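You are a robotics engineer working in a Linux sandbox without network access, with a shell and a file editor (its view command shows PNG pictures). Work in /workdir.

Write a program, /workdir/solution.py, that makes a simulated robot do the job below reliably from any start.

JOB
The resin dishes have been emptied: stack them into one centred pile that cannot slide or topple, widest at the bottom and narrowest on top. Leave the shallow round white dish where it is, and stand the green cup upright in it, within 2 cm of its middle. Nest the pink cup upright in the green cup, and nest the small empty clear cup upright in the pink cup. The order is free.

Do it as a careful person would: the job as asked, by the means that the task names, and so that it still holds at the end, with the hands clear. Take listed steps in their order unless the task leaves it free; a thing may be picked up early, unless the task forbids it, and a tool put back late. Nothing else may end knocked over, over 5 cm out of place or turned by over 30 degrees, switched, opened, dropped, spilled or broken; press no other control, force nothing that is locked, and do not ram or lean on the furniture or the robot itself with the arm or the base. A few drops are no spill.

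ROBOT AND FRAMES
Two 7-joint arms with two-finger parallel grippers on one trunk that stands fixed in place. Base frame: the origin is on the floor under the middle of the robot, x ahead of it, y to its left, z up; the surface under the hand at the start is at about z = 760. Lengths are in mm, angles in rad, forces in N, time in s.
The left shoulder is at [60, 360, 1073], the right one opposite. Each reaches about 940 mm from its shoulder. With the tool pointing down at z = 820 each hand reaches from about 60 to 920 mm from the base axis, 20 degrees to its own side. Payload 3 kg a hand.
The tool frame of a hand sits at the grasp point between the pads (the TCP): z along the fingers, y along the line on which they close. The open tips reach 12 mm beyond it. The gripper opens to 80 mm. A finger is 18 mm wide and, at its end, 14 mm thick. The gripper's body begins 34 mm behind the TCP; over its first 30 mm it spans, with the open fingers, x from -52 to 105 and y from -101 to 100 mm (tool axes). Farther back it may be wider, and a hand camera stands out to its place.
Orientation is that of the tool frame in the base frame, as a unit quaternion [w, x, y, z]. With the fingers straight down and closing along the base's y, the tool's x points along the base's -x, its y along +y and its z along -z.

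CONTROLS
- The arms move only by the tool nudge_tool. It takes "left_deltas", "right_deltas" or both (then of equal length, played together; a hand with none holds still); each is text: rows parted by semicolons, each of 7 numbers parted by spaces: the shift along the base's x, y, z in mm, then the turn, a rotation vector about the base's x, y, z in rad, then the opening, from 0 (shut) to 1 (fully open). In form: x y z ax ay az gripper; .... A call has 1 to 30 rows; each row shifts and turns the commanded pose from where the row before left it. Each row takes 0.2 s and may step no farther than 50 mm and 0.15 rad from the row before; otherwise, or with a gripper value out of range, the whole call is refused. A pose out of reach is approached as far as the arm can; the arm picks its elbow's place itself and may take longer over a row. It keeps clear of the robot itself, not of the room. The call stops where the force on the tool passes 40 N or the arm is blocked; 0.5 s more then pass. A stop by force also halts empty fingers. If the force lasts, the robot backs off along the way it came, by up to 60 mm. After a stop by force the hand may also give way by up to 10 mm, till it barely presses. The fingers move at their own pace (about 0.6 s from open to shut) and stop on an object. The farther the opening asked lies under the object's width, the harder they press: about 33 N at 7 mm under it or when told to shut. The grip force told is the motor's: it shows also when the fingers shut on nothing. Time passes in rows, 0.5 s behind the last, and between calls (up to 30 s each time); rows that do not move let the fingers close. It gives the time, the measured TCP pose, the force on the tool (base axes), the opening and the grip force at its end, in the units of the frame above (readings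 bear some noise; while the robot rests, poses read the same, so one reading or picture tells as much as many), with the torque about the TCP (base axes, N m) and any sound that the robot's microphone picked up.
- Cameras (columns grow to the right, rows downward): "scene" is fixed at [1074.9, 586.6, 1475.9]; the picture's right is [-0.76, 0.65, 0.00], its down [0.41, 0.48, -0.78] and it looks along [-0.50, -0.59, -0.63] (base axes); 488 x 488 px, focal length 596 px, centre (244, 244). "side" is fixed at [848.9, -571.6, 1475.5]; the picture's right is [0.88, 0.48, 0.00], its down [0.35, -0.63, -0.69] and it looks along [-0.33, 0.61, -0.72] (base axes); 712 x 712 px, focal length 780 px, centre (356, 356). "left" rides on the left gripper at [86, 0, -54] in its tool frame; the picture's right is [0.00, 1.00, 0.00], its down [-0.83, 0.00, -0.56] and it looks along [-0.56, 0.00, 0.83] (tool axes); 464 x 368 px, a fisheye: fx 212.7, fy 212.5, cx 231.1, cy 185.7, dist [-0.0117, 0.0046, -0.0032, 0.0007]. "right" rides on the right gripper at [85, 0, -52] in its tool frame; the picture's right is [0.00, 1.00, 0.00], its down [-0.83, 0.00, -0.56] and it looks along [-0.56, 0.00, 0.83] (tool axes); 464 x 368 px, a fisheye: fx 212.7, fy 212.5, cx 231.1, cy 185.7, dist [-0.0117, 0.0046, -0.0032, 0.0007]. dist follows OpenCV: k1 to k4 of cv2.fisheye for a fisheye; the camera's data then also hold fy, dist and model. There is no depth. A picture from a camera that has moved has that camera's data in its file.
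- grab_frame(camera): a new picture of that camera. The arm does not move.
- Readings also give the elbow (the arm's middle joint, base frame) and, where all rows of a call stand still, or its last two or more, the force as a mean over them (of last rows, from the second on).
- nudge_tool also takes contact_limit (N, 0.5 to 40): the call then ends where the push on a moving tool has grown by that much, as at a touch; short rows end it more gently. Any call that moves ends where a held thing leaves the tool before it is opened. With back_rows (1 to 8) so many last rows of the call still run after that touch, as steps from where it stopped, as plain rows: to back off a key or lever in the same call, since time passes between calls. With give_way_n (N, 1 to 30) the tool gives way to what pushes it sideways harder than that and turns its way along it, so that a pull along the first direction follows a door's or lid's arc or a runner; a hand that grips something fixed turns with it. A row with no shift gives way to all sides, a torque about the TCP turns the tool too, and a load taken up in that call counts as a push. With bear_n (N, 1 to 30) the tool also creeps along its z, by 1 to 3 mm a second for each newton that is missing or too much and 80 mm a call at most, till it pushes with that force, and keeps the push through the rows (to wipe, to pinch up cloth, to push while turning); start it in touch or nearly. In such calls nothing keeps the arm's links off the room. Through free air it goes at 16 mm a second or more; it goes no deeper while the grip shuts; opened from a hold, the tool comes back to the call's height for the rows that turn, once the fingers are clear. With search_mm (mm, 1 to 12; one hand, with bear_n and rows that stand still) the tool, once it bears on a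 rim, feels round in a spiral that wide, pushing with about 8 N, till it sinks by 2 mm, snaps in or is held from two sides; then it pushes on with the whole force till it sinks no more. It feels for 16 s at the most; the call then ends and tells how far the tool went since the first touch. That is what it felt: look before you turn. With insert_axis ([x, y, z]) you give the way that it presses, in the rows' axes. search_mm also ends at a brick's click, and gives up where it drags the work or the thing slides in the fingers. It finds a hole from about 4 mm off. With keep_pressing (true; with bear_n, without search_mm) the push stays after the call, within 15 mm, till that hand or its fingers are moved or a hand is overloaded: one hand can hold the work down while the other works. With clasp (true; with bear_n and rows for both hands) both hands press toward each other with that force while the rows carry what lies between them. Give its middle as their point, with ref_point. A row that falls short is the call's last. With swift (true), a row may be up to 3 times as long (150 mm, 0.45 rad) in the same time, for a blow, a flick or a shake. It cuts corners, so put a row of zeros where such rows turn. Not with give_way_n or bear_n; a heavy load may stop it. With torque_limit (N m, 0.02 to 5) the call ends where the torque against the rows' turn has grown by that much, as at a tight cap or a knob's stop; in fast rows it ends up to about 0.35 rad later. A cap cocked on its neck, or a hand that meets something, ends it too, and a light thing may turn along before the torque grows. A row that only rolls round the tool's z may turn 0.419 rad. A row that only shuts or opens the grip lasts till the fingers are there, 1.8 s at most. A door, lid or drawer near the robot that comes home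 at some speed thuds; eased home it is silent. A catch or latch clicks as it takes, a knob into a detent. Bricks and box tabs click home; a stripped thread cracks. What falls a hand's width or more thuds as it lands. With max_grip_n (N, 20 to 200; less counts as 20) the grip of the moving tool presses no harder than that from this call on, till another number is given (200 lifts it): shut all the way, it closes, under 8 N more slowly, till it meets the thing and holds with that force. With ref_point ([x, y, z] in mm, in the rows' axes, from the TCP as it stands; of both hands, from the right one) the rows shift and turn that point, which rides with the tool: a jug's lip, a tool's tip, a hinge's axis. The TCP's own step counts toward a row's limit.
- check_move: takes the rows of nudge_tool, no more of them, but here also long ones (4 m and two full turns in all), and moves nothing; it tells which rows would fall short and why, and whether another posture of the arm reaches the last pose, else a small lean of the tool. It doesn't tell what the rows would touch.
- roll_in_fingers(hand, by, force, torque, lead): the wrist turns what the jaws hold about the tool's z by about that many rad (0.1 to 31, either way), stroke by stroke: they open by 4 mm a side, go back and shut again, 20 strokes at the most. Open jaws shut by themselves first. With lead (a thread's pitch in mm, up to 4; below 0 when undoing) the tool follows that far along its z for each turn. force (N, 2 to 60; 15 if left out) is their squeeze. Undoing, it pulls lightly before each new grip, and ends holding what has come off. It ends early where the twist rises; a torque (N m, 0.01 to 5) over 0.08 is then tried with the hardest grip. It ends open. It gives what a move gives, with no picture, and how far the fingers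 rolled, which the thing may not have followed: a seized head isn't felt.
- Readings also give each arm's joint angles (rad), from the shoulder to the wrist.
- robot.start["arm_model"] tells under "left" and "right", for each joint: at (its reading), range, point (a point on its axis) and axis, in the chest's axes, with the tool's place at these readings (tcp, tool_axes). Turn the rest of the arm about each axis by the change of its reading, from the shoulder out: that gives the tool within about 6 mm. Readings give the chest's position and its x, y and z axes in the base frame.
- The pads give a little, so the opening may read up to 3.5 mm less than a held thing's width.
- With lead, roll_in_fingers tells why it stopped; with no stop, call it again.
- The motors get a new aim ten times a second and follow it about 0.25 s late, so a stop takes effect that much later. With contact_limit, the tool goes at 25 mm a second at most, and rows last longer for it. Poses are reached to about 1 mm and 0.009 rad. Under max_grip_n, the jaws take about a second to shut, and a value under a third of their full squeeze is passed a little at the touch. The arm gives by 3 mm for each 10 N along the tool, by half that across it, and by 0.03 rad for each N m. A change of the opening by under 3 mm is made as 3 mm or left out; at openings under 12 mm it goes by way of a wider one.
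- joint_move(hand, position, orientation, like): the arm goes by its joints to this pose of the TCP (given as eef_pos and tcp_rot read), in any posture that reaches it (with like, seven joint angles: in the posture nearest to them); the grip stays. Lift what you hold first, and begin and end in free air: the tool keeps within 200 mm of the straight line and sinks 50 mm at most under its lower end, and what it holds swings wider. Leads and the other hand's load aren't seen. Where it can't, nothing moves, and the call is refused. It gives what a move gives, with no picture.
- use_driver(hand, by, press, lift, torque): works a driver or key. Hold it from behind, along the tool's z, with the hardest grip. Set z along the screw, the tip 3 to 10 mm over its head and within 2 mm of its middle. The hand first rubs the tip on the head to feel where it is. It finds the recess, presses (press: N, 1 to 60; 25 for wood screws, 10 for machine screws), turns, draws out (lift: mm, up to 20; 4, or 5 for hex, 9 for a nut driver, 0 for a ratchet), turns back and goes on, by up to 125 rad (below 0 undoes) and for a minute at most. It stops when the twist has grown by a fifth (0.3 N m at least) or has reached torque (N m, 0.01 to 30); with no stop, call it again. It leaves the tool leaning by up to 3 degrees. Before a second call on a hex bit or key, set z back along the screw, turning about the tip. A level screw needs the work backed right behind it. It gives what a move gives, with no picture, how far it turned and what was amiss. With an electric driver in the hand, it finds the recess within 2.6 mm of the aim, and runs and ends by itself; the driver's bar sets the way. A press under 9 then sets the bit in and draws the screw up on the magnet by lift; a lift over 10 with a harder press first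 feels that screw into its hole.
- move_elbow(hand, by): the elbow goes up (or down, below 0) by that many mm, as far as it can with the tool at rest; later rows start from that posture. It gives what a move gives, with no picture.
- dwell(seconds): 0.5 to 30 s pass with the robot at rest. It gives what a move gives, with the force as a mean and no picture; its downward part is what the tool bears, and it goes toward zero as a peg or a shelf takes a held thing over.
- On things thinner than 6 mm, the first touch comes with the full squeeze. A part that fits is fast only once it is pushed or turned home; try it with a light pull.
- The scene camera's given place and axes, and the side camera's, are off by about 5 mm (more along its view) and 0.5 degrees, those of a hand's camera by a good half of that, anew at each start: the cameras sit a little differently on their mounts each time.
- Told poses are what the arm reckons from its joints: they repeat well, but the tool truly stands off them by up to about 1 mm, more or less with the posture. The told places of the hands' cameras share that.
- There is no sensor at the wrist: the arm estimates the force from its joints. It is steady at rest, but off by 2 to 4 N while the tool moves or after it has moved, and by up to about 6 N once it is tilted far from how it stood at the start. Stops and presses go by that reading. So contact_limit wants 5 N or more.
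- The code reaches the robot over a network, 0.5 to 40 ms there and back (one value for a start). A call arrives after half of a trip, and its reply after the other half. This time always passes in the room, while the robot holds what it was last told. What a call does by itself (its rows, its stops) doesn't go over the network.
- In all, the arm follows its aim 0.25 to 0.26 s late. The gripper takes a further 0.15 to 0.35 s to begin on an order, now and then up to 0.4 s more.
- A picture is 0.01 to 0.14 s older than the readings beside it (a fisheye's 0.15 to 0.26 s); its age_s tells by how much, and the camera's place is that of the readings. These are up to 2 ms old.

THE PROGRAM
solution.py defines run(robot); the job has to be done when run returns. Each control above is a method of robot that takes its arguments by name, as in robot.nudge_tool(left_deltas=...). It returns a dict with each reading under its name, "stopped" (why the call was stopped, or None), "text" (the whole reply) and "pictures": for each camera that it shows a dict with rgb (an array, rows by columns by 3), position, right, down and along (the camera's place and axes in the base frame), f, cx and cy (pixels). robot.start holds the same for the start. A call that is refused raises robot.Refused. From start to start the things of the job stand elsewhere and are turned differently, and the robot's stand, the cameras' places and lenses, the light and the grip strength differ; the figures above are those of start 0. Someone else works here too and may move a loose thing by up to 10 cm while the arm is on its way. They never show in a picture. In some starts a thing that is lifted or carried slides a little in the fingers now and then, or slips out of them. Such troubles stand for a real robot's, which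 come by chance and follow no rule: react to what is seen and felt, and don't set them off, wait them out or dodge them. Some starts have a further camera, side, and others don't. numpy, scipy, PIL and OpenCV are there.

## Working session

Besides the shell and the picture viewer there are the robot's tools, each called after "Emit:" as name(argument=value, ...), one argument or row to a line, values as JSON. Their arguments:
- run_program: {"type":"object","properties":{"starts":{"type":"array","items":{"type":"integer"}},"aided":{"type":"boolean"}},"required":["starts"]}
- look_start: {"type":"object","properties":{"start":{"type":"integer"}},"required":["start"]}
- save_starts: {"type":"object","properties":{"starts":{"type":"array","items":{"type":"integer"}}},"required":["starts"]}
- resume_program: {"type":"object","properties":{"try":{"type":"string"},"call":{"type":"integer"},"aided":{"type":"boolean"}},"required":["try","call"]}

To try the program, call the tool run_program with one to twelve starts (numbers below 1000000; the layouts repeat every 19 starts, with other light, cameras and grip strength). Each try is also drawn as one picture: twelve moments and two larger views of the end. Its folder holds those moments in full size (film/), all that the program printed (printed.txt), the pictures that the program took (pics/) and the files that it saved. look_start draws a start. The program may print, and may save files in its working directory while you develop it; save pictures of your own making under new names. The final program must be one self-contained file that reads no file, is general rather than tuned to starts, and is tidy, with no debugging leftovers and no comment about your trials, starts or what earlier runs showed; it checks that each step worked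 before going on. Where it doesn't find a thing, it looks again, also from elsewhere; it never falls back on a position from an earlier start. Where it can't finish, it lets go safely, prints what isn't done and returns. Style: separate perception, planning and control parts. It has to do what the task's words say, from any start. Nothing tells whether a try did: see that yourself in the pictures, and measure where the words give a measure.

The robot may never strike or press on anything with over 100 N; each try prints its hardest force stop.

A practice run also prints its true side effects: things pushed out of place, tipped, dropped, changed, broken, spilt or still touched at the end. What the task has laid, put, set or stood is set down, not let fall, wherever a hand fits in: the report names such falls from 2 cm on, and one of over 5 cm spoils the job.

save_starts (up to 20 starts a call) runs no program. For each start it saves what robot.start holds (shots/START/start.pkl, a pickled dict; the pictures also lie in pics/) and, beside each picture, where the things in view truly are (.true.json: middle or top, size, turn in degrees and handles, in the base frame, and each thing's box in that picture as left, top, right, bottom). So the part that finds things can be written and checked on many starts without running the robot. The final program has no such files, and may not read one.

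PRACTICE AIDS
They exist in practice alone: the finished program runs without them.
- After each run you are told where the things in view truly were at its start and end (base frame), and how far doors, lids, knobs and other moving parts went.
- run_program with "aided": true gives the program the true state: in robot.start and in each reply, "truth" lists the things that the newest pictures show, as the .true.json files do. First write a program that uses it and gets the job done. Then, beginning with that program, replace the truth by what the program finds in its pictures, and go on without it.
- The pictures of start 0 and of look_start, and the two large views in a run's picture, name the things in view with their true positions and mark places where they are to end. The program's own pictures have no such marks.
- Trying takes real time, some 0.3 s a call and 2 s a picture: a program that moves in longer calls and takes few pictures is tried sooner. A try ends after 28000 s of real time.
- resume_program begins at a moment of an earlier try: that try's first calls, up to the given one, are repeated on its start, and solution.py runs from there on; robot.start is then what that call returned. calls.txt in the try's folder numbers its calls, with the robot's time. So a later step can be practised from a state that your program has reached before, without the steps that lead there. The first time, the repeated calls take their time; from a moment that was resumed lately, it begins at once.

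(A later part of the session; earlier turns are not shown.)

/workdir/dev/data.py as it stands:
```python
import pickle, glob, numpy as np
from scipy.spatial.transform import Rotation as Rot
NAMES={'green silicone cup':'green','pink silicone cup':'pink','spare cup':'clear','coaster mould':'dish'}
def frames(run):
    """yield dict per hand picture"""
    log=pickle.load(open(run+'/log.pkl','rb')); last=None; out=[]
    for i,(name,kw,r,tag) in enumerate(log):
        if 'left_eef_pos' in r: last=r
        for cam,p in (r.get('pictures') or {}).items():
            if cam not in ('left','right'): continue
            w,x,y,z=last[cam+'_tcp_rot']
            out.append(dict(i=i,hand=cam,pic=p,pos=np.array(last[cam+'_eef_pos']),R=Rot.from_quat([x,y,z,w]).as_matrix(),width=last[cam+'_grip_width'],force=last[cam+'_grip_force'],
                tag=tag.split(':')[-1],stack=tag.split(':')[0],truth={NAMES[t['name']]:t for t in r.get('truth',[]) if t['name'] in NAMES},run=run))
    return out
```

View /workdir/v/a.png

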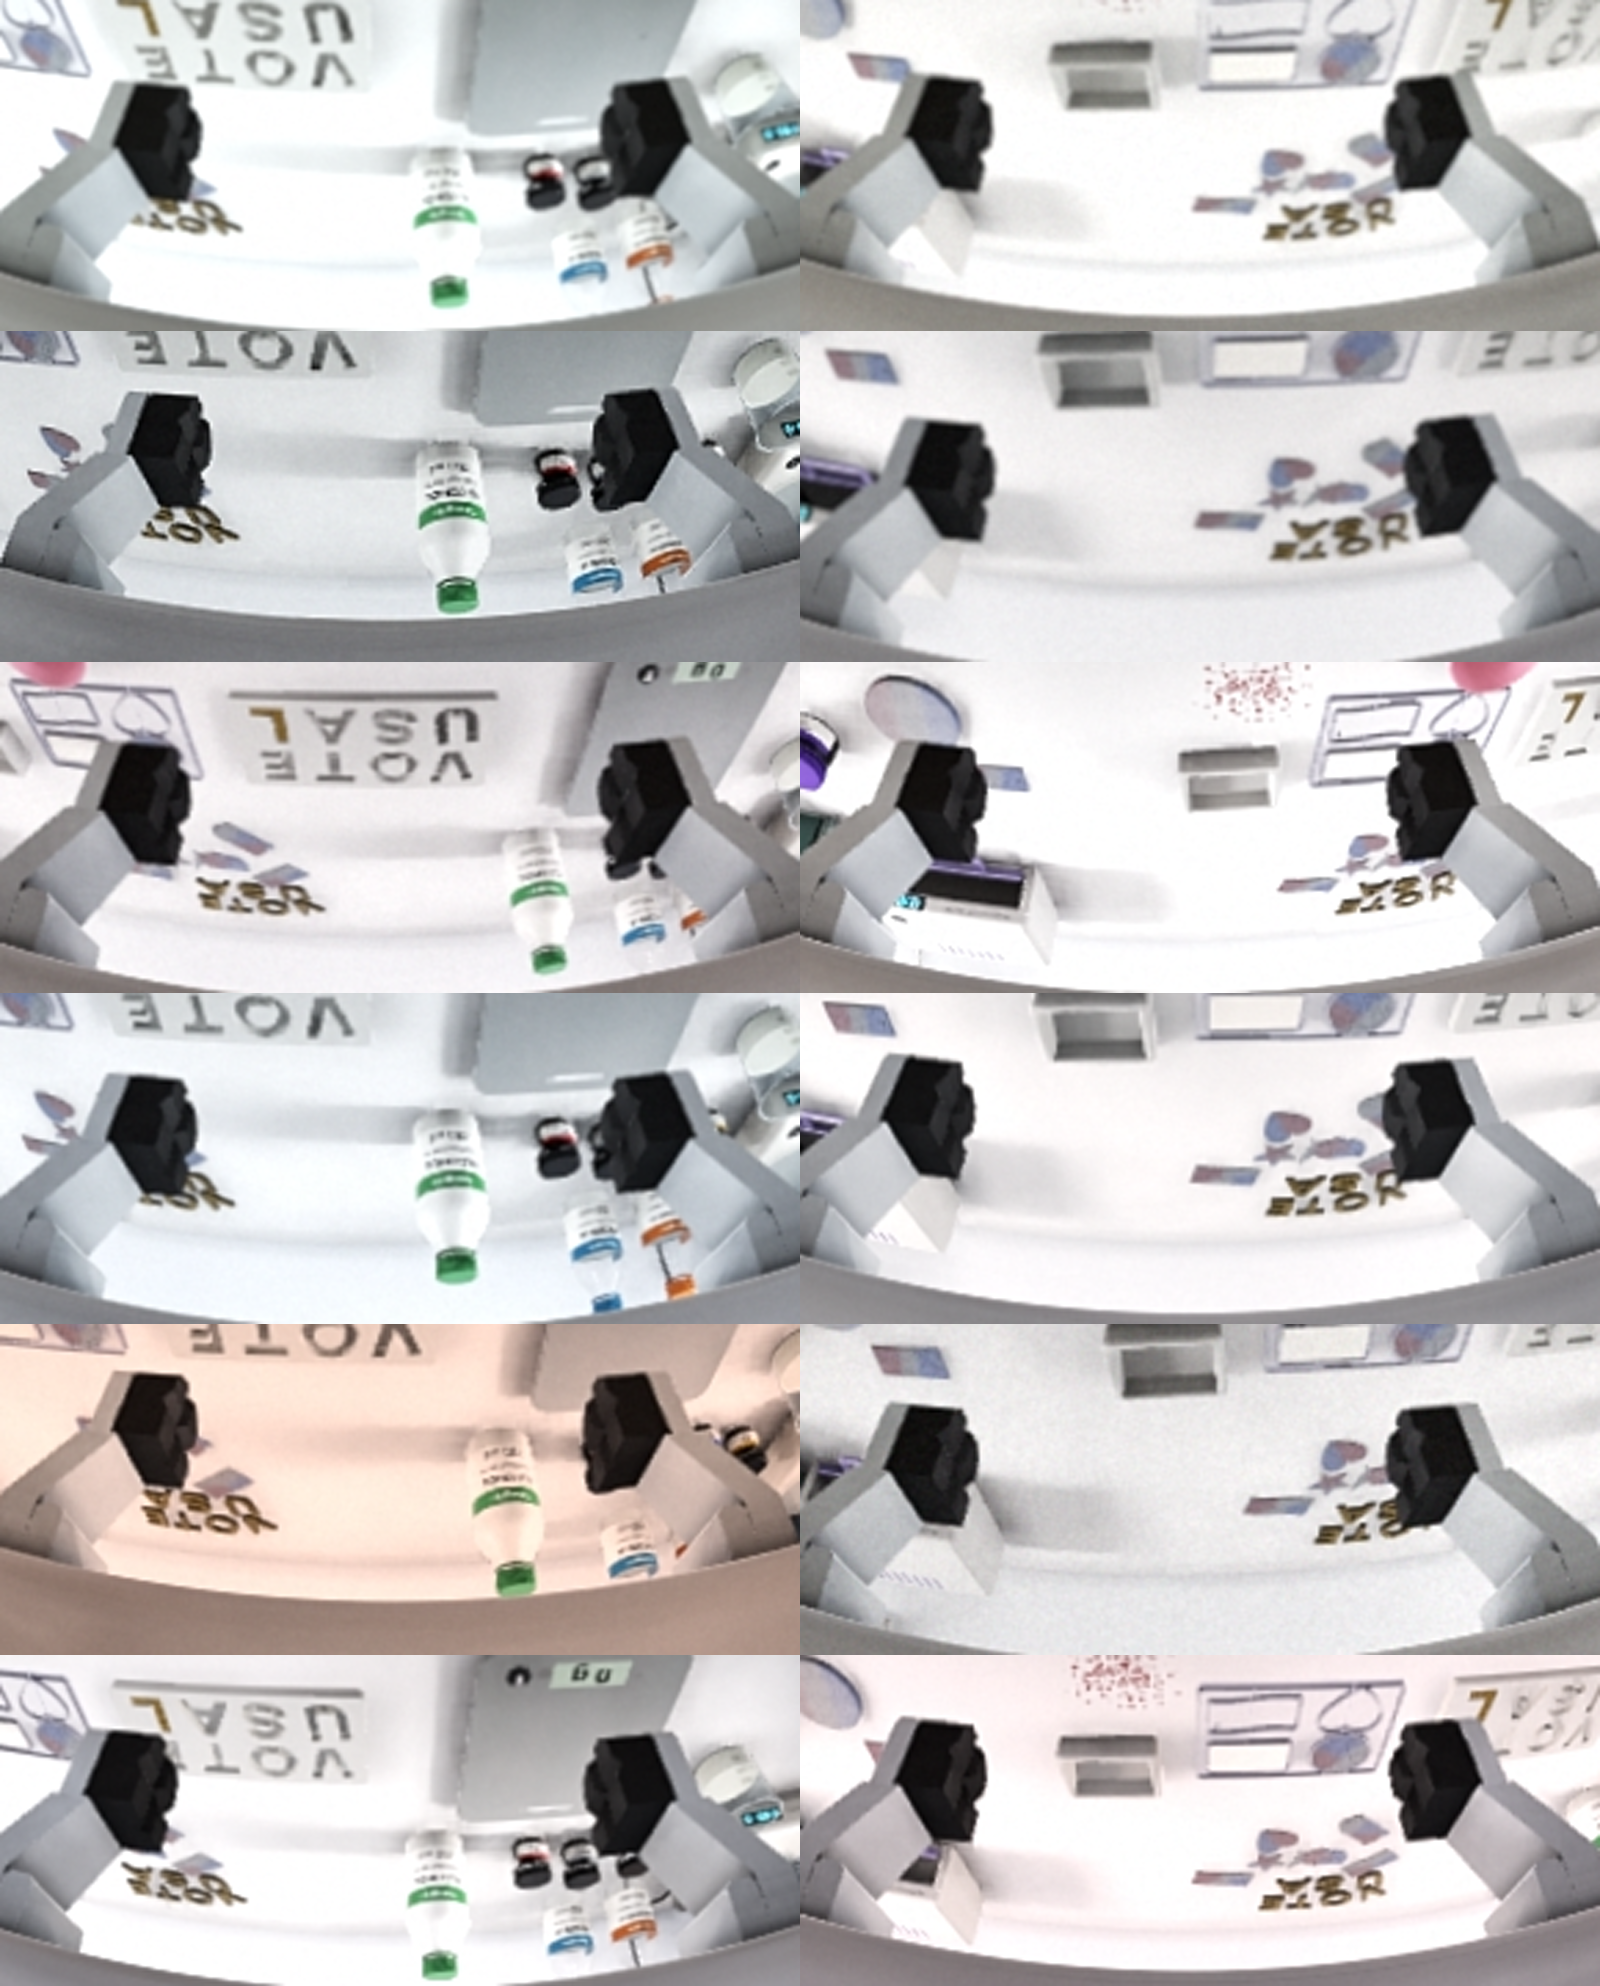

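```bash
cd /workdir && ls && cat dev/p1.py && cat dev/ev1.py
```

```text
dev
mont.py
pics
runs
shots
solution.py
start0
tt.py
v
import itertools
from dataclasses import dataclass, replace

import cv2
import numpy as np
from scipy.spatial.transform import Rotation

TABLE_Z = 760.0
UP = np.array([0.0, 0.0, 1.0])


@dataclass(frozen=True)
class Shape:
    name: str
    foot_radius: float
    rim_radius: float
    height: float
    hue: float | None = None
    clear: bool = False

    def radius(self, h):
        return self.foot_radius + (self.rim_radius - self.foot_radius) * h / self.height


DISH = Shape("white dish", 50.0, 50.0, 17.0)
GREEN = Shape("green cup", 29.0, 37.0, 55.0, hue=np.radians(150))
PINK = Shape("pink cup", 29.0, 37.0, 55.0, hue=np.radians(-20))
CLEAR = Shape("clear cup", 26.0, 34.0, 65.0, clear=True)
SH = dict(dish=DISH, green=GREEN, pink=PINK, clear=CLEAR)
PAD = np.array([2.2, 44.0, 1.9])
P = dict(cw=1.5, sig=0.8, ridge=1.0, norm=3.0, floor=4.0, eps=0.004, k=1.0)


def blur(image, sigma):
    return cv2.GaussianBlur(image, (0, 0), sigma)


class View:
    def __init__(self, picture, shift=(0, 0, 0), tool=None, width=80):
        self.picture = picture
        self.eye = np.asarray(picture["position"], float) + shift
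        self.axes = np.array([picture["right"], picture["down"], picture["along"]], float)
        rgb = picture["rgb"].astype(np.float32)
        rows, cols = np.indices(rgb.shape[:2])
        self.free = (np.hypot(cols - picture["cx"], rows - picture["cy"]) < picture["cx"] - 6).astype(np.uint8)
        if tool is not None:
            pos, R = tool
            for s in (-1, 1):
                w = width / 2
                for pts in ([(x, s * y, z) for x in (-10, 10) for y in (w - 1, w + 15) for z in (13, -11)],
                            [(x, s * y, z) for x in (-11, 11) for y, z in ((w + 2, -10), (w + 15, -2), (w + 28, -22), (w + 28, -40), (w + 8, -40))]):
                    self.cover(pos + np.array(pts) @ R.T)
            edge = self.project(pos + np.array([(24, y, -33) for y in np.linspace(-110, 110, 23)]) @ R.T)
            h, w = self.free.shape
            cv2.fillPoly(self.free, [np.vstack([edge, [[w, edge[-1, 1]], [w, h], [0, h], [0, edge[0, 1]]]]).round().astype(np.int32)], 0)
        grey = rgb.mean(2)
        inside = self.free > 0
        white = np.median(rgb[inside & (grey >= np.median(grey[inside]))], axis=0)
        r, g, b = np.moveaxis(rgb / white, 2, 0)
        self.light = (r + g + b) / 3
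        self.chroma = np.dstack([r - (g + b) / 2, (g - b) * 0.866]).astype(np.float32)
        self.edges = self._edges()

    def cover(self, points):
        cv2.fillConvexPoly(self.free, cv2.convexHull(self.project(points).round().astype(np.int32)), 0)

    def _edges(self):
        image = blur(np.dstack([self.light, P['cw'] * self.chroma]).astype(np.float32), P['sig'])
        def d(im, dx, dy):
            return cv2.Sobel(im, cv2.CV_32F, dx, dy, ksize=3) / (8 if dx + dy == 1 else 4)
        gx, gy = d(image, 1, 0), d(image, 0, 1)
        xx, xy, yy = (d(image[..., 0], *o) for o in ((2, 0), (1, 1), (0, 2)))
        k = P['ridge']
        jxx = (gx * gx).sum(2) + k * (xx * xx + xy * xy)
        jyy = (gy * gy).sum(2) + k * (yy * yy + xy * xy)
        jxy = (gx * gy).sum(2) + k * xy * (xx + yy)
        energy = jxx + jyy
        scale = P['k'] * blur(energy, P['norm']) + energy + P['floor'] * np.median(energy[self.free > 0]) + P['eps'] ** 2
        return np.dstack([(jxx - jyy) / scale, 2 * jxy / scale]).astype(np.float32)

    def project(self, points):
        x, y, z = np.moveaxis((points - self.eye) @ self.axes.T, -1, 0)
        p = self.picture
        r = np.hypot(x, y) + 1e-9
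        t = np.arctan2(r, z)
        k1, k2, k3, k4 = p["dist"]
        t2 = t * t
        t = t * (1 + t2 * (k1 + t2 * (k2 + t2 * (k3 + t2 * k4)))) / r
        return np.stack([p["f"] * t * x + p["cx"], p["fy"] * t * y + p["cy"]], -1)

    def sample(self, image, uv):
        return cv2.remap(image, uv.astype(np.float32), None, cv2.INTER_LINEAR)

    def paint(self, shape):
        c = self.chroma / (self.light[..., None] + 0.15)
        if shape.hue is None:
            return np.clip(2 - np.linalg.norm(c, axis=2) / 0.08, 0, 1).astype(np.float32)
        along = c @ [np.cos(shape.hue), np.sin(shape.hue)]
        across = c @ [-np.sin(shape.hue), np.cos(shape.hue)]
        return np.clip((along - 1.5 * np.abs(across) - 0.02) / 0.06, 0, 1).astype(np.float32)


def ring(radius, h, n=36):
    a = np.linspace(0, 2 * np.pi, n + 1)
    return np.stack([radius * np.cos(a), radius * np.sin(a), np.full(n + 1, float(h))], -1)


def outline(shape, eye, sunk=0.0):
    """eye [N,3] in the shape's frame -> list of (points [N,M+1,3], seen [N,M])"""
    n = len(eye)
    slope = (shape.rim_radius - shape.foot_radius) / shape.height
    level = shape.foot_radius + slope * eye[:, 2]
    def circle(radius, h):
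        return np.broadcast_to(ring(radius, h), (n, 37, 3))
    spokes = ring(1, 0, 72)[1::2, :2]
    facing = eye[:, :2] @ spokes.T > level[:, None]
    everywhere = np.ones_like(facing)
    if shape is DISH:
        ri, hf = P.get('ri', 46), P.get('hf', 4)
        floor = circle(ri, hf)
        up = ((shape.height - hf) / (eye[:, 2] - hf))[:, None, None]
        through = np.linalg.norm(spokes * ri * (1 - up) + eye[:, None, :2] * up, axis=2) < ri
        parts = dict(inner=(circle(ri, shape.height), everywhere), floor=(floor, through), outer=(circle(50, shape.height), everywhere), foot=(circle(50, 0), facing),
                     lip=(circle(ri, shape.height), ~through), back=(circle(50, shape.height), ~facing))
        return [parts[k] for k in P.get('dish', ('lip', 'floor'))]
    parts = [(circle(shape.rim_radius, shape.height), facing | (eye[:, 2:] > shape.height) | shape.clear)]
    if not sunk:
        parts.append((circle(shape.foot_radius, 0), facing | (eye[:, 2:] < 0) | shape.clear))
    ratio = level / (np.hypot(eye[:, 0], eye[:, 1]) + 1e-9)
    h = np.linspace(sunk, shape.height, 7)
    for side in (-1, 1):
        a = np.arctan2(eye[:, 1], eye[:, 0]) + side * np.arccos(np.clip(ratio, -1, 1))
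        line = np.stack([np.outer(np.cos(a), shape.radius(h)), np.outer(np.sin(a), shape.radius(h)), np.tile(h, (n, 1))], -1)
        parts.append((line, np.tile(np.abs(ratio[:, None]) < 1, 6)))
    return parts


def match(views, shape, feet, frames, sunk=0.0, edges=None):
    """feet [N,3], frames [N,3,3] -> (edge score, paint, seen share)"""
    n = len(feet)
    agree, seen_px, all_px, paint, probes = np.zeros((5, n))
    inverse = np.linalg.inv(frames)
    for view in views:
        eye = np.einsum("nij,nj->ni", inverse, view.eye - feet)
        maps = np.dstack([view.edges, view.free.astype(np.float32)])
        for points, seen in outline(shape, eye, sunk):
            uv = view.project(feet[:, None] + points @ frames.transpose(0, 2, 1))
            du, dv = np.moveaxis(np.diff(uv, axis=1), 2, 0)
            length = np.hypot(du, dv) + 1e-9
            a, b, free = np.moveaxis(view.sample(maps, (uv[:, 1:] + uv[:, :-1]) / 2), 2, 0)
            agree += (seen * free * (a * (dv * dv - du * du) - 2 * b * du * dv) / length).sum(1)
            seen_px += (seen * free * length).sum(1)
            all_px += (seen * length).sum(1)
        points = np.vstack([ring(0.8 * shape.radius(h), h, 8)[:-1] for h in (shape.height, (shape.height + sunk) / 2)])
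        uv = view.project(feet[:, None] + points @ frames.transpose(0, 2, 1))
        value, free = np.moveaxis(view.sample(np.dstack([view.paint(shape), view.free.astype(np.float32)]), uv), 2, 0)
        paint += (value * free).sum(1)
        probes += free.sum(1)
    return agree / np.maximum(seen_px, 0.4 * all_px), paint / (probes + 1e-6), seen_px / all_px


def climb(score, start, steps, rounds=9):
    grid = np.array(list(itertools.product((-2, -1, 0, 1, 2) if len(start) < 4 else (-1, 0, 1), repeat=len(start))), float)
    best, steps = np.array(start, float), np.array(steps, float)
    for _ in range(rounds):
        trial = best + grid * steps
        values = score(trial)
        best = trial[np.argmax(values)]
        steps = steps * 0.65
    return best, values.max()


def fit_upright(views, shape, xy, z, sunk=0.0, reach=8):
    def score(q):
        return match(views, shape, np.c_[q, np.full(len(q), z)], np.tile(np.eye(3), (len(q), 1, 1)), sunk)[0]
    g = np.arange(-reach, reach + 0.1, 1.0)
    q = np.array(list(itertools.product(g, g))) + xy
    return climb(score, q[np.argmax(score(q))], (0.5, 0.5), 5)
import sys; sys.path.insert(0,'dev')
from data import *; from p1 import *; import p1, padtest
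def pad_shift(fr, PADv=None):
    f=fr[0]; Pp=padtest.pads(fr); C=f['R'].T@(f['pic']['position']-f['pos']); d=[f['R'].T@padtest.ray(f['pic'],c) for c,a in Pp]
    A=np.stack([d[1],-d[0]],1); lam=np.linalg.lstsq(A,[0,2*PAD[1],0],rcond=None)[0]
    return np.array([PAD[0],0,PAD[2]])-(C+(lam[0]*d[1]+lam[1]*d[0])/2)
def load(pattern):
    out=[]
    for run in sorted(glob.glob(pattern)):
        F=frames(run)
        for h in ('left','right'):
            fr=[f for f in F if f['hand']==h and f['width']>79 and f['tag'].split('|')[-1] in ('','survey','look','after','final')]
            s=pad_shift(fr)
            for f in F:
                if f['hand']==h: f['shift']=s; out.append(f)
    return out
def view(f): return View(f['pic'],f['R']@f['shift'],(f['pos'],f['R']),f['width'])
def draw(v,shape,foot,frame,sunk=0,im=None,k=2,col=(255,0,0)):
    if im is None:
        im=v.picture['rgb'][...,::-1].copy(); im[v.free==0]=im[v.free==0]*0.6+np.array([0,0,70]); im=cv2.resize(im,None,fx=k,fy=k,interpolation=cv2.INTER_CUBIC)
    eye=(np.linalg.inv(frame)@(v.eye-foot))[None]
    for pts,seen in outline(shape,eye,sunk):
        uv=v.project(foot+pts[0]@frame.T); mid=(uv[1:]+uv[:-1])/2
        for q in mid[seen[0]]: cv2.circle(im,tuple(((q+0.5)*k-0.5).round().astype(int).tolist()),1,col,-1)
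    return im
if __name__=='__main__':
    F=load('runs/006_*'); rows=[]; ims=[]
    for f in F:
        tag=f['tag'].split('|'); 
        if tag[-1] in ('look','hover'): n=NAMES[tag[0]]
        elif f['tag']=='green silicone cup|aim': n='dish'
        else: continue
        t=f['truth'].get(n)
        if not t or t['tilt']>1: continue
        v=view(f); xy,s=fit_upright([v],SH[n],np.array(t['centre'][:2]),760)
        e=xy-t['centre'][:2]; et=f['R'].T@np.r_[e,0]
        rows.append((n,tag[-1],et[0],et[1],s))
        if len(ims)<12 and len(rows)%7==1: ims.append(draw(v,SH[n],np.r_[xy,760],np.eye(3)))
    for key in sorted({r[:2] for r in rows}):
        a=np.array([r[2:] for r in rows if r[:2]==key]); print(key,len(a),'mean',a.mean(0).round(2),'sd',a.std(0).round(2),'maxabs',np.abs(a).max(0).round(1),'min s',a[:,2].min().round(2))
    from mont import mont; mont(ims,'v/a.png',4,464)
```

```bash
cd /workdir && cat dev/explore2.py dev/armlib.py dev/logwrap.py dev/data.py dev/cam.py dev/padtest.py mont.py
```

```text
import numpy as np, cv2
from scipy.spatial.transform import Rotation as Rot
TAG=''
UP=np.array([0,0,1.]); DOWN=np.diag([-1.,1,-1])
def Rz(a): return Rot.from_euler('z',a).as_matrix()
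def tool_R(yaw, lean=0.0): return Rz(yaw) @ Rot.from_euler('x', lean).as_matrix() @ DOWN
def yaw_of(R): return np.arctan2(-R[0,1],R[1,1])
CUP={'green silicone cup':(37,29,55,764,8),'pink silicone cup':(37,29,55,788,7),'spare cup':(34,26,65,793,3)}
DISH='coaster mould'
class Arm:
    def __init__(s, robot, hand, st):
        s.robot, s.hand, s.st, s.opening = robot, hand, st, 1.0
        s.sign=1 if hand=='left' else -1
        s.S=np.array([60,360*s.sign,1073.])
    @property
    def pos(s): return np.array(s.st['last'][s.hand+'_eef_pos'], float)
    @property
    def width(s): return s.st['last'][s.hand+'_grip_width']
    @property
    def R(s):
        w,x,y,z = s.st['last'][s.hand+'_tcp_rot']; return Rot.from_quat([x,y,z,w]).as_matrix()
    def stretch(s,p,R):
        z=R[:,2]; d=p-207*z-s.S; a=d@z
        return np.hypot(np.linalg.norm(d-a*z)-88,a)
    def rows(s, p, R, step=40, opening=None, tail=1):
        if opening is not None: s.opening = opening
        p0,R0=s.pos,s.R; y0,y1=yaw_of(R0),yaw_of(R)
        T0=Rz(-y0)@R0; tv=Rot.from_matrix(Rz(-y1)@R@T0.T).as_rotvec()
        d = np.array(p,float)-p0
        n = max(1, int(np.ceil(max(np.linalg.norm(d)/step, np.hypot(y1-y0,np.linalg.norm(tv))/0.13))))
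        out=[]; prev=R0
        for i in range(1,n+1):
            Ri=Rz(y0+(y1-y0)*i/n)@Rot.from_rotvec(tv*i/n).as_matrix()@T0
            out.append(list(d/n)+list(Rot.from_matrix(Ri@prev.T).as_rotvec())+[s.opening]); prev=Ri
        return out + [[0]*6+[s.opening]]*tail
    def send(s, rows, **kw):
        for i in range(0, len(rows), 30):
            txt = '; '.join(' '.join('%.4f'%v for v in row) for row in rows[i:i+30])
            r = s.robot.nudge_tool(**{s.hand+'_deltas': txt}, **kw)
            s.st['last'] = r
            if r['stopped']: print('STOP',TAG,r['time'],r['stopped']); break
        return r
    def go(s, p, R=None, step=40, opening=None, tail=1, **kw):
        r=s.send(s.rows(p, s.R if R is None else R, step, opening, tail), **kw)
        e=np.linalg.norm(s.pos-p)
        if e>2.5: print('SHORT',TAG,s.hand,np.round(p),round(e,1))
        return r
    def grip(s, opening, n=1, **kw):
        s.opening = opening
        return s.send([[0]*6+[opening]]*n, **kw)
def toolR(yaw,pitch=0): return Rz(yaw)@Rot.from_euler('y',-pitch).as_matrix()@DOWN
def run(robot):
    st={'last':robot.start}; T={}
    arms=[Arm(robot,'left',st),Arm(robot,'right',st)]
    def upd(r):
        for t in r.get('truth',[]):
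            if t['name'] in CUP or t['name']==DISH:
                o=T.get(t['name']); T[t['name']]=t
                if o and t['name']!=st.get('held') and np.linalg.norm(np.subtract(o['centre'],t['centre']))>3: print('MOVED',TAG,t['name'],o['centre'],t['centre'],t['tilt'])
    def snap(cam,tag):
        global TAG
        TAG=tag
        upd(robot.grab_frame(camera=cam))
    def xy(n): return np.array(T[n]['centre'][:2])
    def inhand(arm,n):
        c=arm.R.T@(np.array(T[n]['centre'])-arm.pos)
        print('  inhand',TAG,st['last']['time'],np.round(c,1),'tilt',T[n]['tilt'],'w',arm.width,st['last'][arm.hand+'_grip_force'],T[n]['foot_top_z'])
        return c
    def pose(n,pitch,yaw,foot):
        Rt,Rb,H,seat,depth=CUP[n]
        return np.array(foot,float)+[0,0,H-depth], toolR(yaw,pitch)
    def fwd(yaw): return np.array([np.cos(yaw),np.sin(yaw),0])
    def best_yaw(arm,n,pitch,foot,ignore):
        best=(1e9,None)
        al=np.arctan2(foot[1]-arm.S[1],foot[0]-arm.S[0])
        for dy in np.linspace(-1.6,1.6,17):
            p,R=pose(n,pitch,al+dy,foot)
            s=max(arm.stretch(p,R),arm.stretch(p+80*UP,R))
            clear=100
            for m in T:
                if m in ignore: continue
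                a=np.linspace(0,6.28,16); r=T[m]['size'][1]/2
                P=np.stack([xy(m)[0]+r*np.cos(a),xy(m)[1]+r*np.sin(a),np.full(16,T[m]['foot_top_z'][1])],1)
                q=(P-p)@R
                for lo,hi in (((-52,-101,-200),(110,101,-34)),((-10,-66,-34),(10,66,12))):
                    clear=min(clear,np.linalg.norm(np.maximum(0,np.maximum(lo-q,q-hi)),axis=1).min())
            cost=abs(dy)+3*pitch+max(0,s-670)/20+max(0,30-clear)/5+(1e3 if s>708 or clear<6 else 0)
            best=min(best,(cost,al+dy))
        return best
    def ahead(arm,p,R,yaw):
        for d in (50,25,0):
            if arm.stretch(p+d*fwd(yaw),R)<708: break
        return p+d*fwd(yaw)
    upd(robot.start)
    for a in arms:
        a.go([660,220*a.sign,1020],tool_R(0)); snap(a.hand,'survey')
    def park(a):
        a.go([a.pos[0],a.pos[1],max(a.pos[2],960)],tail=0); a.go([480,480*a.sign,1020],tool_R(0),opening=1.0)
    for k,n in enumerate(CUP):
        below=([DISH]+list(CUP))[k]; pile=([DISH]+list(CUP))[:k+1]
        for attempt in range(4):
            Rt,Rb,H,seat,depth=CUP[n]
            if T[n]['tilt']>20:
                print('TOPPLED',T[n]); snap('scene','toppled')
                for z in (1020,900):
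                    arm.go(np.r_[xy(n),z],tool_R(0),opening=1.0); snap(arm.hand,n+'|toppled')
                return
            src=np.r_[xy(n),760]; dst=np.r_[xy(below),seat]; relay=False
            def options(dst,ign): return min((best_yaw(a,n,s,src,[n])[0]+best_yaw(a,n,s,dst,ign)[0],i,s) for i,a in enumerate(arms) for s in (0,0.17,0.3,0.42))
            c,i,side=options(dst,pile+[n])
            if c>1e3:
                relay=True
                xs=[xy(m)[0] for m in T]
                cand=[np.array([x,y,760.]) for x in np.linspace(min(xs),np.mean(xs),3) for y in range(-100,101,25)]
                dst=max(cand,key=lambda p:min(160,min(np.linalg.norm(p[:2]-xy(m)) for m in T if m!=n))-0.1*abs(p[1]))
                c,i,side=options(dst,[n])
            arm=arms[i]; other=arms[1-i]
            if abs(other.pos[1])<450: park(other)
            yaw=best_yaw(arm,n,side,src,[n])[1]
            print(n,'attempt',attempt,arm.hand,side,'yaw',round(yaw,2),'relay',relay,'cost',round(c,1))
            src=np.r_[xy(n),760]; p,R=pose(n,side,yaw,src)
            arm.go(ahead(arm,np.r_[p[:2],910],R,yaw),R,opening=1.0); snap(arm.hand,n+'|look')
            if np.linalg.norm(xy(n)-src[:2])>3: continue
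            arm.go(p+38*UP,R); snap(arm.hand,n+'|hover')
            if np.linalg.norm(xy(n)-src[:2])>3: arm.go(p+90*UP,R); continue
            arm.go(p,R,step=10); snap(arm.hand,n+'|at')
            if np.linalg.norm(xy(n)-src[:2])>3: arm.go(p+90*UP,R); continue
            arm.grip(59/80,1,max_grip_n=20); st['held']=n
            snap(arm.hand,n+'|shut'); inhand(arm,n)
            top=760 if relay else T[below]['foot_top_z'][1]
            cz=max([top]+[T[m]['foot_top_z'][1] for m in T if m!=n])+15
            def ok(tag):
                snap(arm.hand,n+'|'+tag); c=inhand(arm,n)
                if np.linalg.norm(c)>55:
                    print('LOST'); st['held']=None
                    robot.dwell(seconds=2.5); snap(arm.hand,n+'|lost'); print(T[n]); arm.go(arm.pos+30*UP,opening=1.0); return False
                return True
            arm.go(p+(cz-760)*UP,R,step=20)
            if not ok('lift'): continue
            yaw=best_yaw(arm,n,side,dst,pile+[n])[1]
            p,R=pose(n,side,yaw,np.r_[dst[:2],cz])
            arm.go(ahead(arm,p,R,yaw),R,step=30)
            if not ok('aim'): continue
            if not relay: dst=np.r_[xy(below),seat]
            p,R=pose(n,side,yaw,np.r_[dst[:2],top+15])
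            arm.go(p,R,step=20)
            if not ok('over'): continue
            if not relay: dst=np.r_[xy(below),seat]
            c=np.array(T[n]['centre'])
            arm.go(arm.pos+np.r_[dst[:2]-c[:2],0],R)
            arm.go(arm.pos+np.r_[0,0,dst[2]+H/2+1-c[2]],R,step=8)
            ok('down')
            arm.grip(1.0,2); 
            arm.go(arm.pos+50*UP,R,step=15,tail=0)
            arm.go(ahead(arm,np.r_[dst[:2],930],R,yaw),R); snap(arm.hand,n+'|after'); st['held']=None
            print('  after',[(T[m]['centre'],T[m]['tilt']) for m in pile+[n]])
            if not relay and np.linalg.norm(xy(n)-xy(below))<10: break
    arm.go(np.r_[dst[:2],930]-40*fwd(yaw),R); snap(arm.hand,'final')
import numpy as np, cv2
from scipy.spatial.transform import Rotation as Rot
TAG=''
UP=np.array([0,0,1.]); DOWN=np.diag([-1.,1,-1])
def Rz(a): return Rot.from_euler('z',a).as_matrix()
def tool_R(yaw, lean=0.0): return Rz(yaw) @ Rot.from_euler('x', lean).as_matrix() @ DOWN
def yaw_of(R): return np.arctan2(-R[0,1],R[1,1])
CUP={'green silicone cup':(37,29,55,764,8),'pink silicone cup':(37,29,55,788,7),'spare cup':(34,26,65,793,3)}
DISH='coaster mould'
class Arm:
    def __init__(s, robot, hand, st):
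        s.robot, s.hand, s.st, s.opening = robot, hand, st, 1.0
        s.sign=1 if hand=='left' else -1
        s.S=np.array([60,360*s.sign,1073.])
    @property
    def pos(s): return np.array(s.st['last'][s.hand+'_eef_pos'], float)
    @property
    def width(s): return s.st['last'][s.hand+'_grip_width']
    @property
    def R(s):
        w,x,y,z = s.st['last'][s.hand+'_tcp_rot']; return Rot.from_quat([x,y,z,w]).as_matrix()
    def stretch(s,p,R):
        z=R[:,2]; d=p-207*z-s.S; a=d@z
        return np.hypot(np.linalg.norm(d-a*z)-88,a)
    def rows(s, p, R, step=40, opening=None, tail=1):
        if opening is not None: s.opening = opening
        p0,R0=s.pos,s.R; y0,y1=yaw_of(R0),yaw_of(R)
        T0=Rz(-y0)@R0; tv=Rot.from_matrix(Rz(-y1)@R@T0.T).as_rotvec()
        d = np.array(p,float)-p0
        n = max(1, int(np.ceil(max(np.linalg.norm(d)/step, np.hypot(y1-y0,np.linalg.norm(tv))/0.13))))
        out=[]; prev=R0
        for i in range(1,n+1):
            Ri=Rz(y0+(y1-y0)*i/n)@Rot.from_rotvec(tv*i/n).as_matrix()@T0
            out.append(list(d/n)+list(Rot.from_matrix(Ri@prev.T).as_rotvec())+[s.opening]); prev=Ri
        return out + [[0]*6+[s.opening]]*tail
    def send(s, rows, **kw):
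        for i in range(0, len(rows), 30):
            txt = '; '.join(' '.join('%.4f'%v for v in row) for row in rows[i:i+30])
            r = s.robot.nudge_tool(**{s.hand+'_deltas': txt}, **kw)
            s.st['last'] = r
            if r['stopped']: print('STOP',TAG,r['time'],r['stopped']); break
        return r
    def go(s, p, R=None, step=40, opening=None, tail=1, **kw):
        r=s.send(s.rows(p, s.R if R is None else R, step, opening, tail), **kw)
        e=np.linalg.norm(s.pos-p)
        if e>2.5: print('SHORT',TAG,s.hand,np.round(p),round(e,1))
        return r
    def grip(s, opening, n=1, **kw):
        s.opening = opening
        return s.send([[0]*6+[opening]]*n, **kw)


# ---- development wrapper -------------------------------------------------
import pickle as _pk, sys as _sys
_inner_run = run
class _Logged:
    def __init__(s, robot):
        s._r = robot; s.start = robot.start; s.Refused = robot.Refused; s.log = [('start', {}, robot.start, '')]
    def __getattr__(s, name):
        f = getattr(s._r, name)
        def call(**kw):
            r = f(**kw)
            fr = _sys._getframe(1); names = []
            while fr and len(names) < 8:
                names.append(fr.f_code.co_name); fr = fr.f_back
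            s.log.append((name, kw, r, '<'.join(names) + ':' + globals().get('TAG', '')))
            return r
        return call
def run(robot):
    w = _Logged(robot)
    out = _sys.stdout; _sys.stdout = open('out.txt', 'w')
    try:
        _inner_run(w)
    finally:
        _sys.stdout.close(); _sys.stdout = out
        _pk.dump(w.log, open('log.pkl', 'wb'))
import pickle, glob, numpy as np
from scipy.spatial.transform import Rotation as Rot
NAMES={'green silicone cup':'green','pink silicone cup':'pink','spare cup':'clear','coaster mould':'dish'}
def frames(run):
    """yield dict per hand picture"""
    log=pickle.load(open(run+'/log.pkl','rb')); last=None; out=[]
    for i,(name,kw,r,tag) in enumerate(log):
        if 'left_eef_pos' in r: last=r
        for cam,p in (r.get('pictures') or {}).items():
            if cam not in ('left','right'): continue
            w,x,y,z=last[cam+'_tcp_rot']
            out.append(dict(i=i,hand=cam,pic=p,pos=np.array(last[cam+'_eef_pos']),R=Rot.from_quat([x,y,z,w]).as_matrix(),width=last[cam+'_grip_width'],force=last[cam+'_grip_force'],
                tag=tag.split(':')[-1],stack=tag.split(':')[0],truth={NAMES[t['name']]:t for t in r.get('truth',[]) if t['name'] in NAMES},run=run))
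    return out
import numpy as np, cv2, pickle
def project(p, P):
    P=np.asarray(P,float)
    d=P-p['position']
    x,y,z=d@p['right'],d@p['down'],d@p['along']
    if p.get('model')=='fisheye':
        r=np.hypot(x,y)+1e-9; t=np.arctan2(r,z); k=p['dist']
        td=t*(1+k[0]*t**2+k[1]*t**4+k[2]*t**6+k[3]*t**8)
        return np.stack([p['f']*td*x/r+p['cx'],p['fy']*td*y/r+p['cy']],-1)
    return np.stack([p['f']*x/z+p['cx'],p['f']*y/z+p['cy']],-1)
def circle(c,r,z,n=90):
    a=np.linspace(0,2*np.pi,n)
    return np.stack([c[0]+r*np.cos(a),c[1]+r*np.sin(a),np.full(n,z)],-1)
def crop(p,c,circles,half=80,k=3):
    uv=project(p,c); im=p['rgb'][...,::-1]
    M=np.array([[k,0,k*(half-uv[0])],[0,k,k*(half-uv[1])]],float)
    o=cv2.warpAffine(im,M,(2*half*k,2*half*k),flags=cv2.INTER_CUBIC)
    for P in circles:
        for q in project(p,P):
            q=M@np.r_[q,1]
            cv2.circle(o,(int(round(q[0])),int(round(q[1]))),1,(255,0,0),-1)
    return o
import sys; sys.path.insert(0,'dev')
from data import *; from cam import project; import cv2
def pads(fr):
    st=np.array([f['pic']['rgb'].astype(np.float32).mean(2) for f in fr])
    st/=np.percentile(st,75,axis=(1,2))[:,None,None]
    im=st.max(0); f=fr[0]; out=[]
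    n,lab,stats,cen=cv2.connectedComponentsWithStats(cv2.morphologyEx((im<0.35).astype(np.uint8),cv2.MORPH_OPEN,np.ones((3,3))))
    for s in (-1,1):
        uv=project(f['pic'],f['pos']+f['R']@[2,s*44,2])
        ok=np.where(stats[:,4]>300)[0]; ok=ok[ok>0]
        k=ok[np.argmin(np.linalg.norm(cen[ok]-uv,axis=1))]
        out.append((cen[k],stats[k,4]))
    return out
def ray(p,uv):
    x=(uv[0]-p['cx'])/p['f']; y=(uv[1]-p['cy'])/p['fy']; td=np.hypot(x,y); t=td; k=p['dist']
    for _ in range(5): t=td/(1+k[0]*t**2+k[1]*t**4+k[2]*t**6+k[3]*t**8)
    return np.sin(t)*(x*p['right']+y*p['down'])/td+np.cos(t)*p['along']
if __name__=='__main__':
  allp=[]
  for run in sorted(glob.glob('runs/006_*')):
    F=frames(run)
    for h in ('left','right'):
        fr=[f for f in F if f['hand']==h and f['width']>79 and f['tag'].split('|')[-1] in ('','survey','look','after','final')]
        f=fr[0]; res=[]
        for sub in (fr[:2],fr):
            P=pads(sub); C=f['R'].T@(f['pic']['position']-f['pos']); d=[f['R'].T@ray(f['pic'],c) for c,a in P]
            # points with |y| separation 88
            A=np.stack([d[1],-d[0]],1); lam=np.linalg.lstsq(A,[0,88,0],rcond=None)[0]
            mid=C+(lam[0]*d[1]+lam[1]*d[0])/2; res.append(mid)
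        allp.append(mid)
        print(run[-7:],h,len(fr),np.round(C,1),np.round(res[0],1),np.round(res[1],1),[int(a) for c,a in P],np.round(A@lam-[0,88,0],1))
  print(np.mean(allp,0),np.std(allp,0))
import cv2, numpy as np, sys
def mont(files, out, cols=4, size=488, labels=None):
    ims=[]
    for i,f in enumerate(files):
        im=cv2.imread(f) if isinstance(f,str) else f
        h,w=im.shape[:2]
        im=cv2.resize(im,(size,int(round(size*h/w))),interpolation=cv2.INTER_AREA if size<w else cv2.INTER_CUBIC)
        if labels: cv2.putText(im,str(labels[i]),(4,16),0,0.55,(0,0,255),2)
        ims.append(im)
    H=max(i.shape[0] for i in ims)
    ims=[np.pad(i,((0,H-i.shape[0]),(0,0),(0,0))) for i in ims]
    while len(ims)%cols: ims.append(np.zeros_like(ims[0]))
    cv2.imwrite(out,np.vstack([np.hstack(ims[r:r+cols]) for r in range(0,len(ims),cols)]))
```

```bash
cd /workdir && sed -i "1s/.*/import sys; sys.path.insert(0,'dev'); sys.path.insert(0,'.')/" dev/ev1.py && time python3 dev/ev1.py
```

```text
('clear', 'hover') 13 mean [ 0.86 -0.6   0.54] sd [1.25 0.66 0.02] maxabs [3.  1.7 0.6] min s 0.51
('clear', 'look') 13 mean [ 0.56 -0.6   0.61] sd [0.89 0.84 0.03] maxabs [1.6 2.2 0.6] min s 0.52
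('dish', 'aim') 13 mean [-0.13 -0.6   0.6 ] sd [1.03 0.78 0.03] maxabs [1.8 2.2 0.6] min s 0.54
('green', 'hover') 13 mean [-0.07 -0.18  0.58] sd [0.95 0.68 0.03] maxabs [1.6 1.4 0.6] min s 0.55
('green', 'look') 13 mean [ 0.31 -0.6   0.62] sd [0.71 0.79 0.03] maxabs [1.3 1.9 0.7] min s 0.56
('pink', 'hover') 12 mean [-0.19 -0.28  0.6 ] sd [0.89 0.76 0.02] maxabs [2.2 1.9 0.6] min s 0.55
('pink', 'look') 12 mean [-0.34 -0.38  0.62] sd [0.84 0.9  0.03] maxabs [1.7 2.3 0.7] min s 0.56
real	0m5.173s
user	0m5.148s
sys	0m0.220s
```

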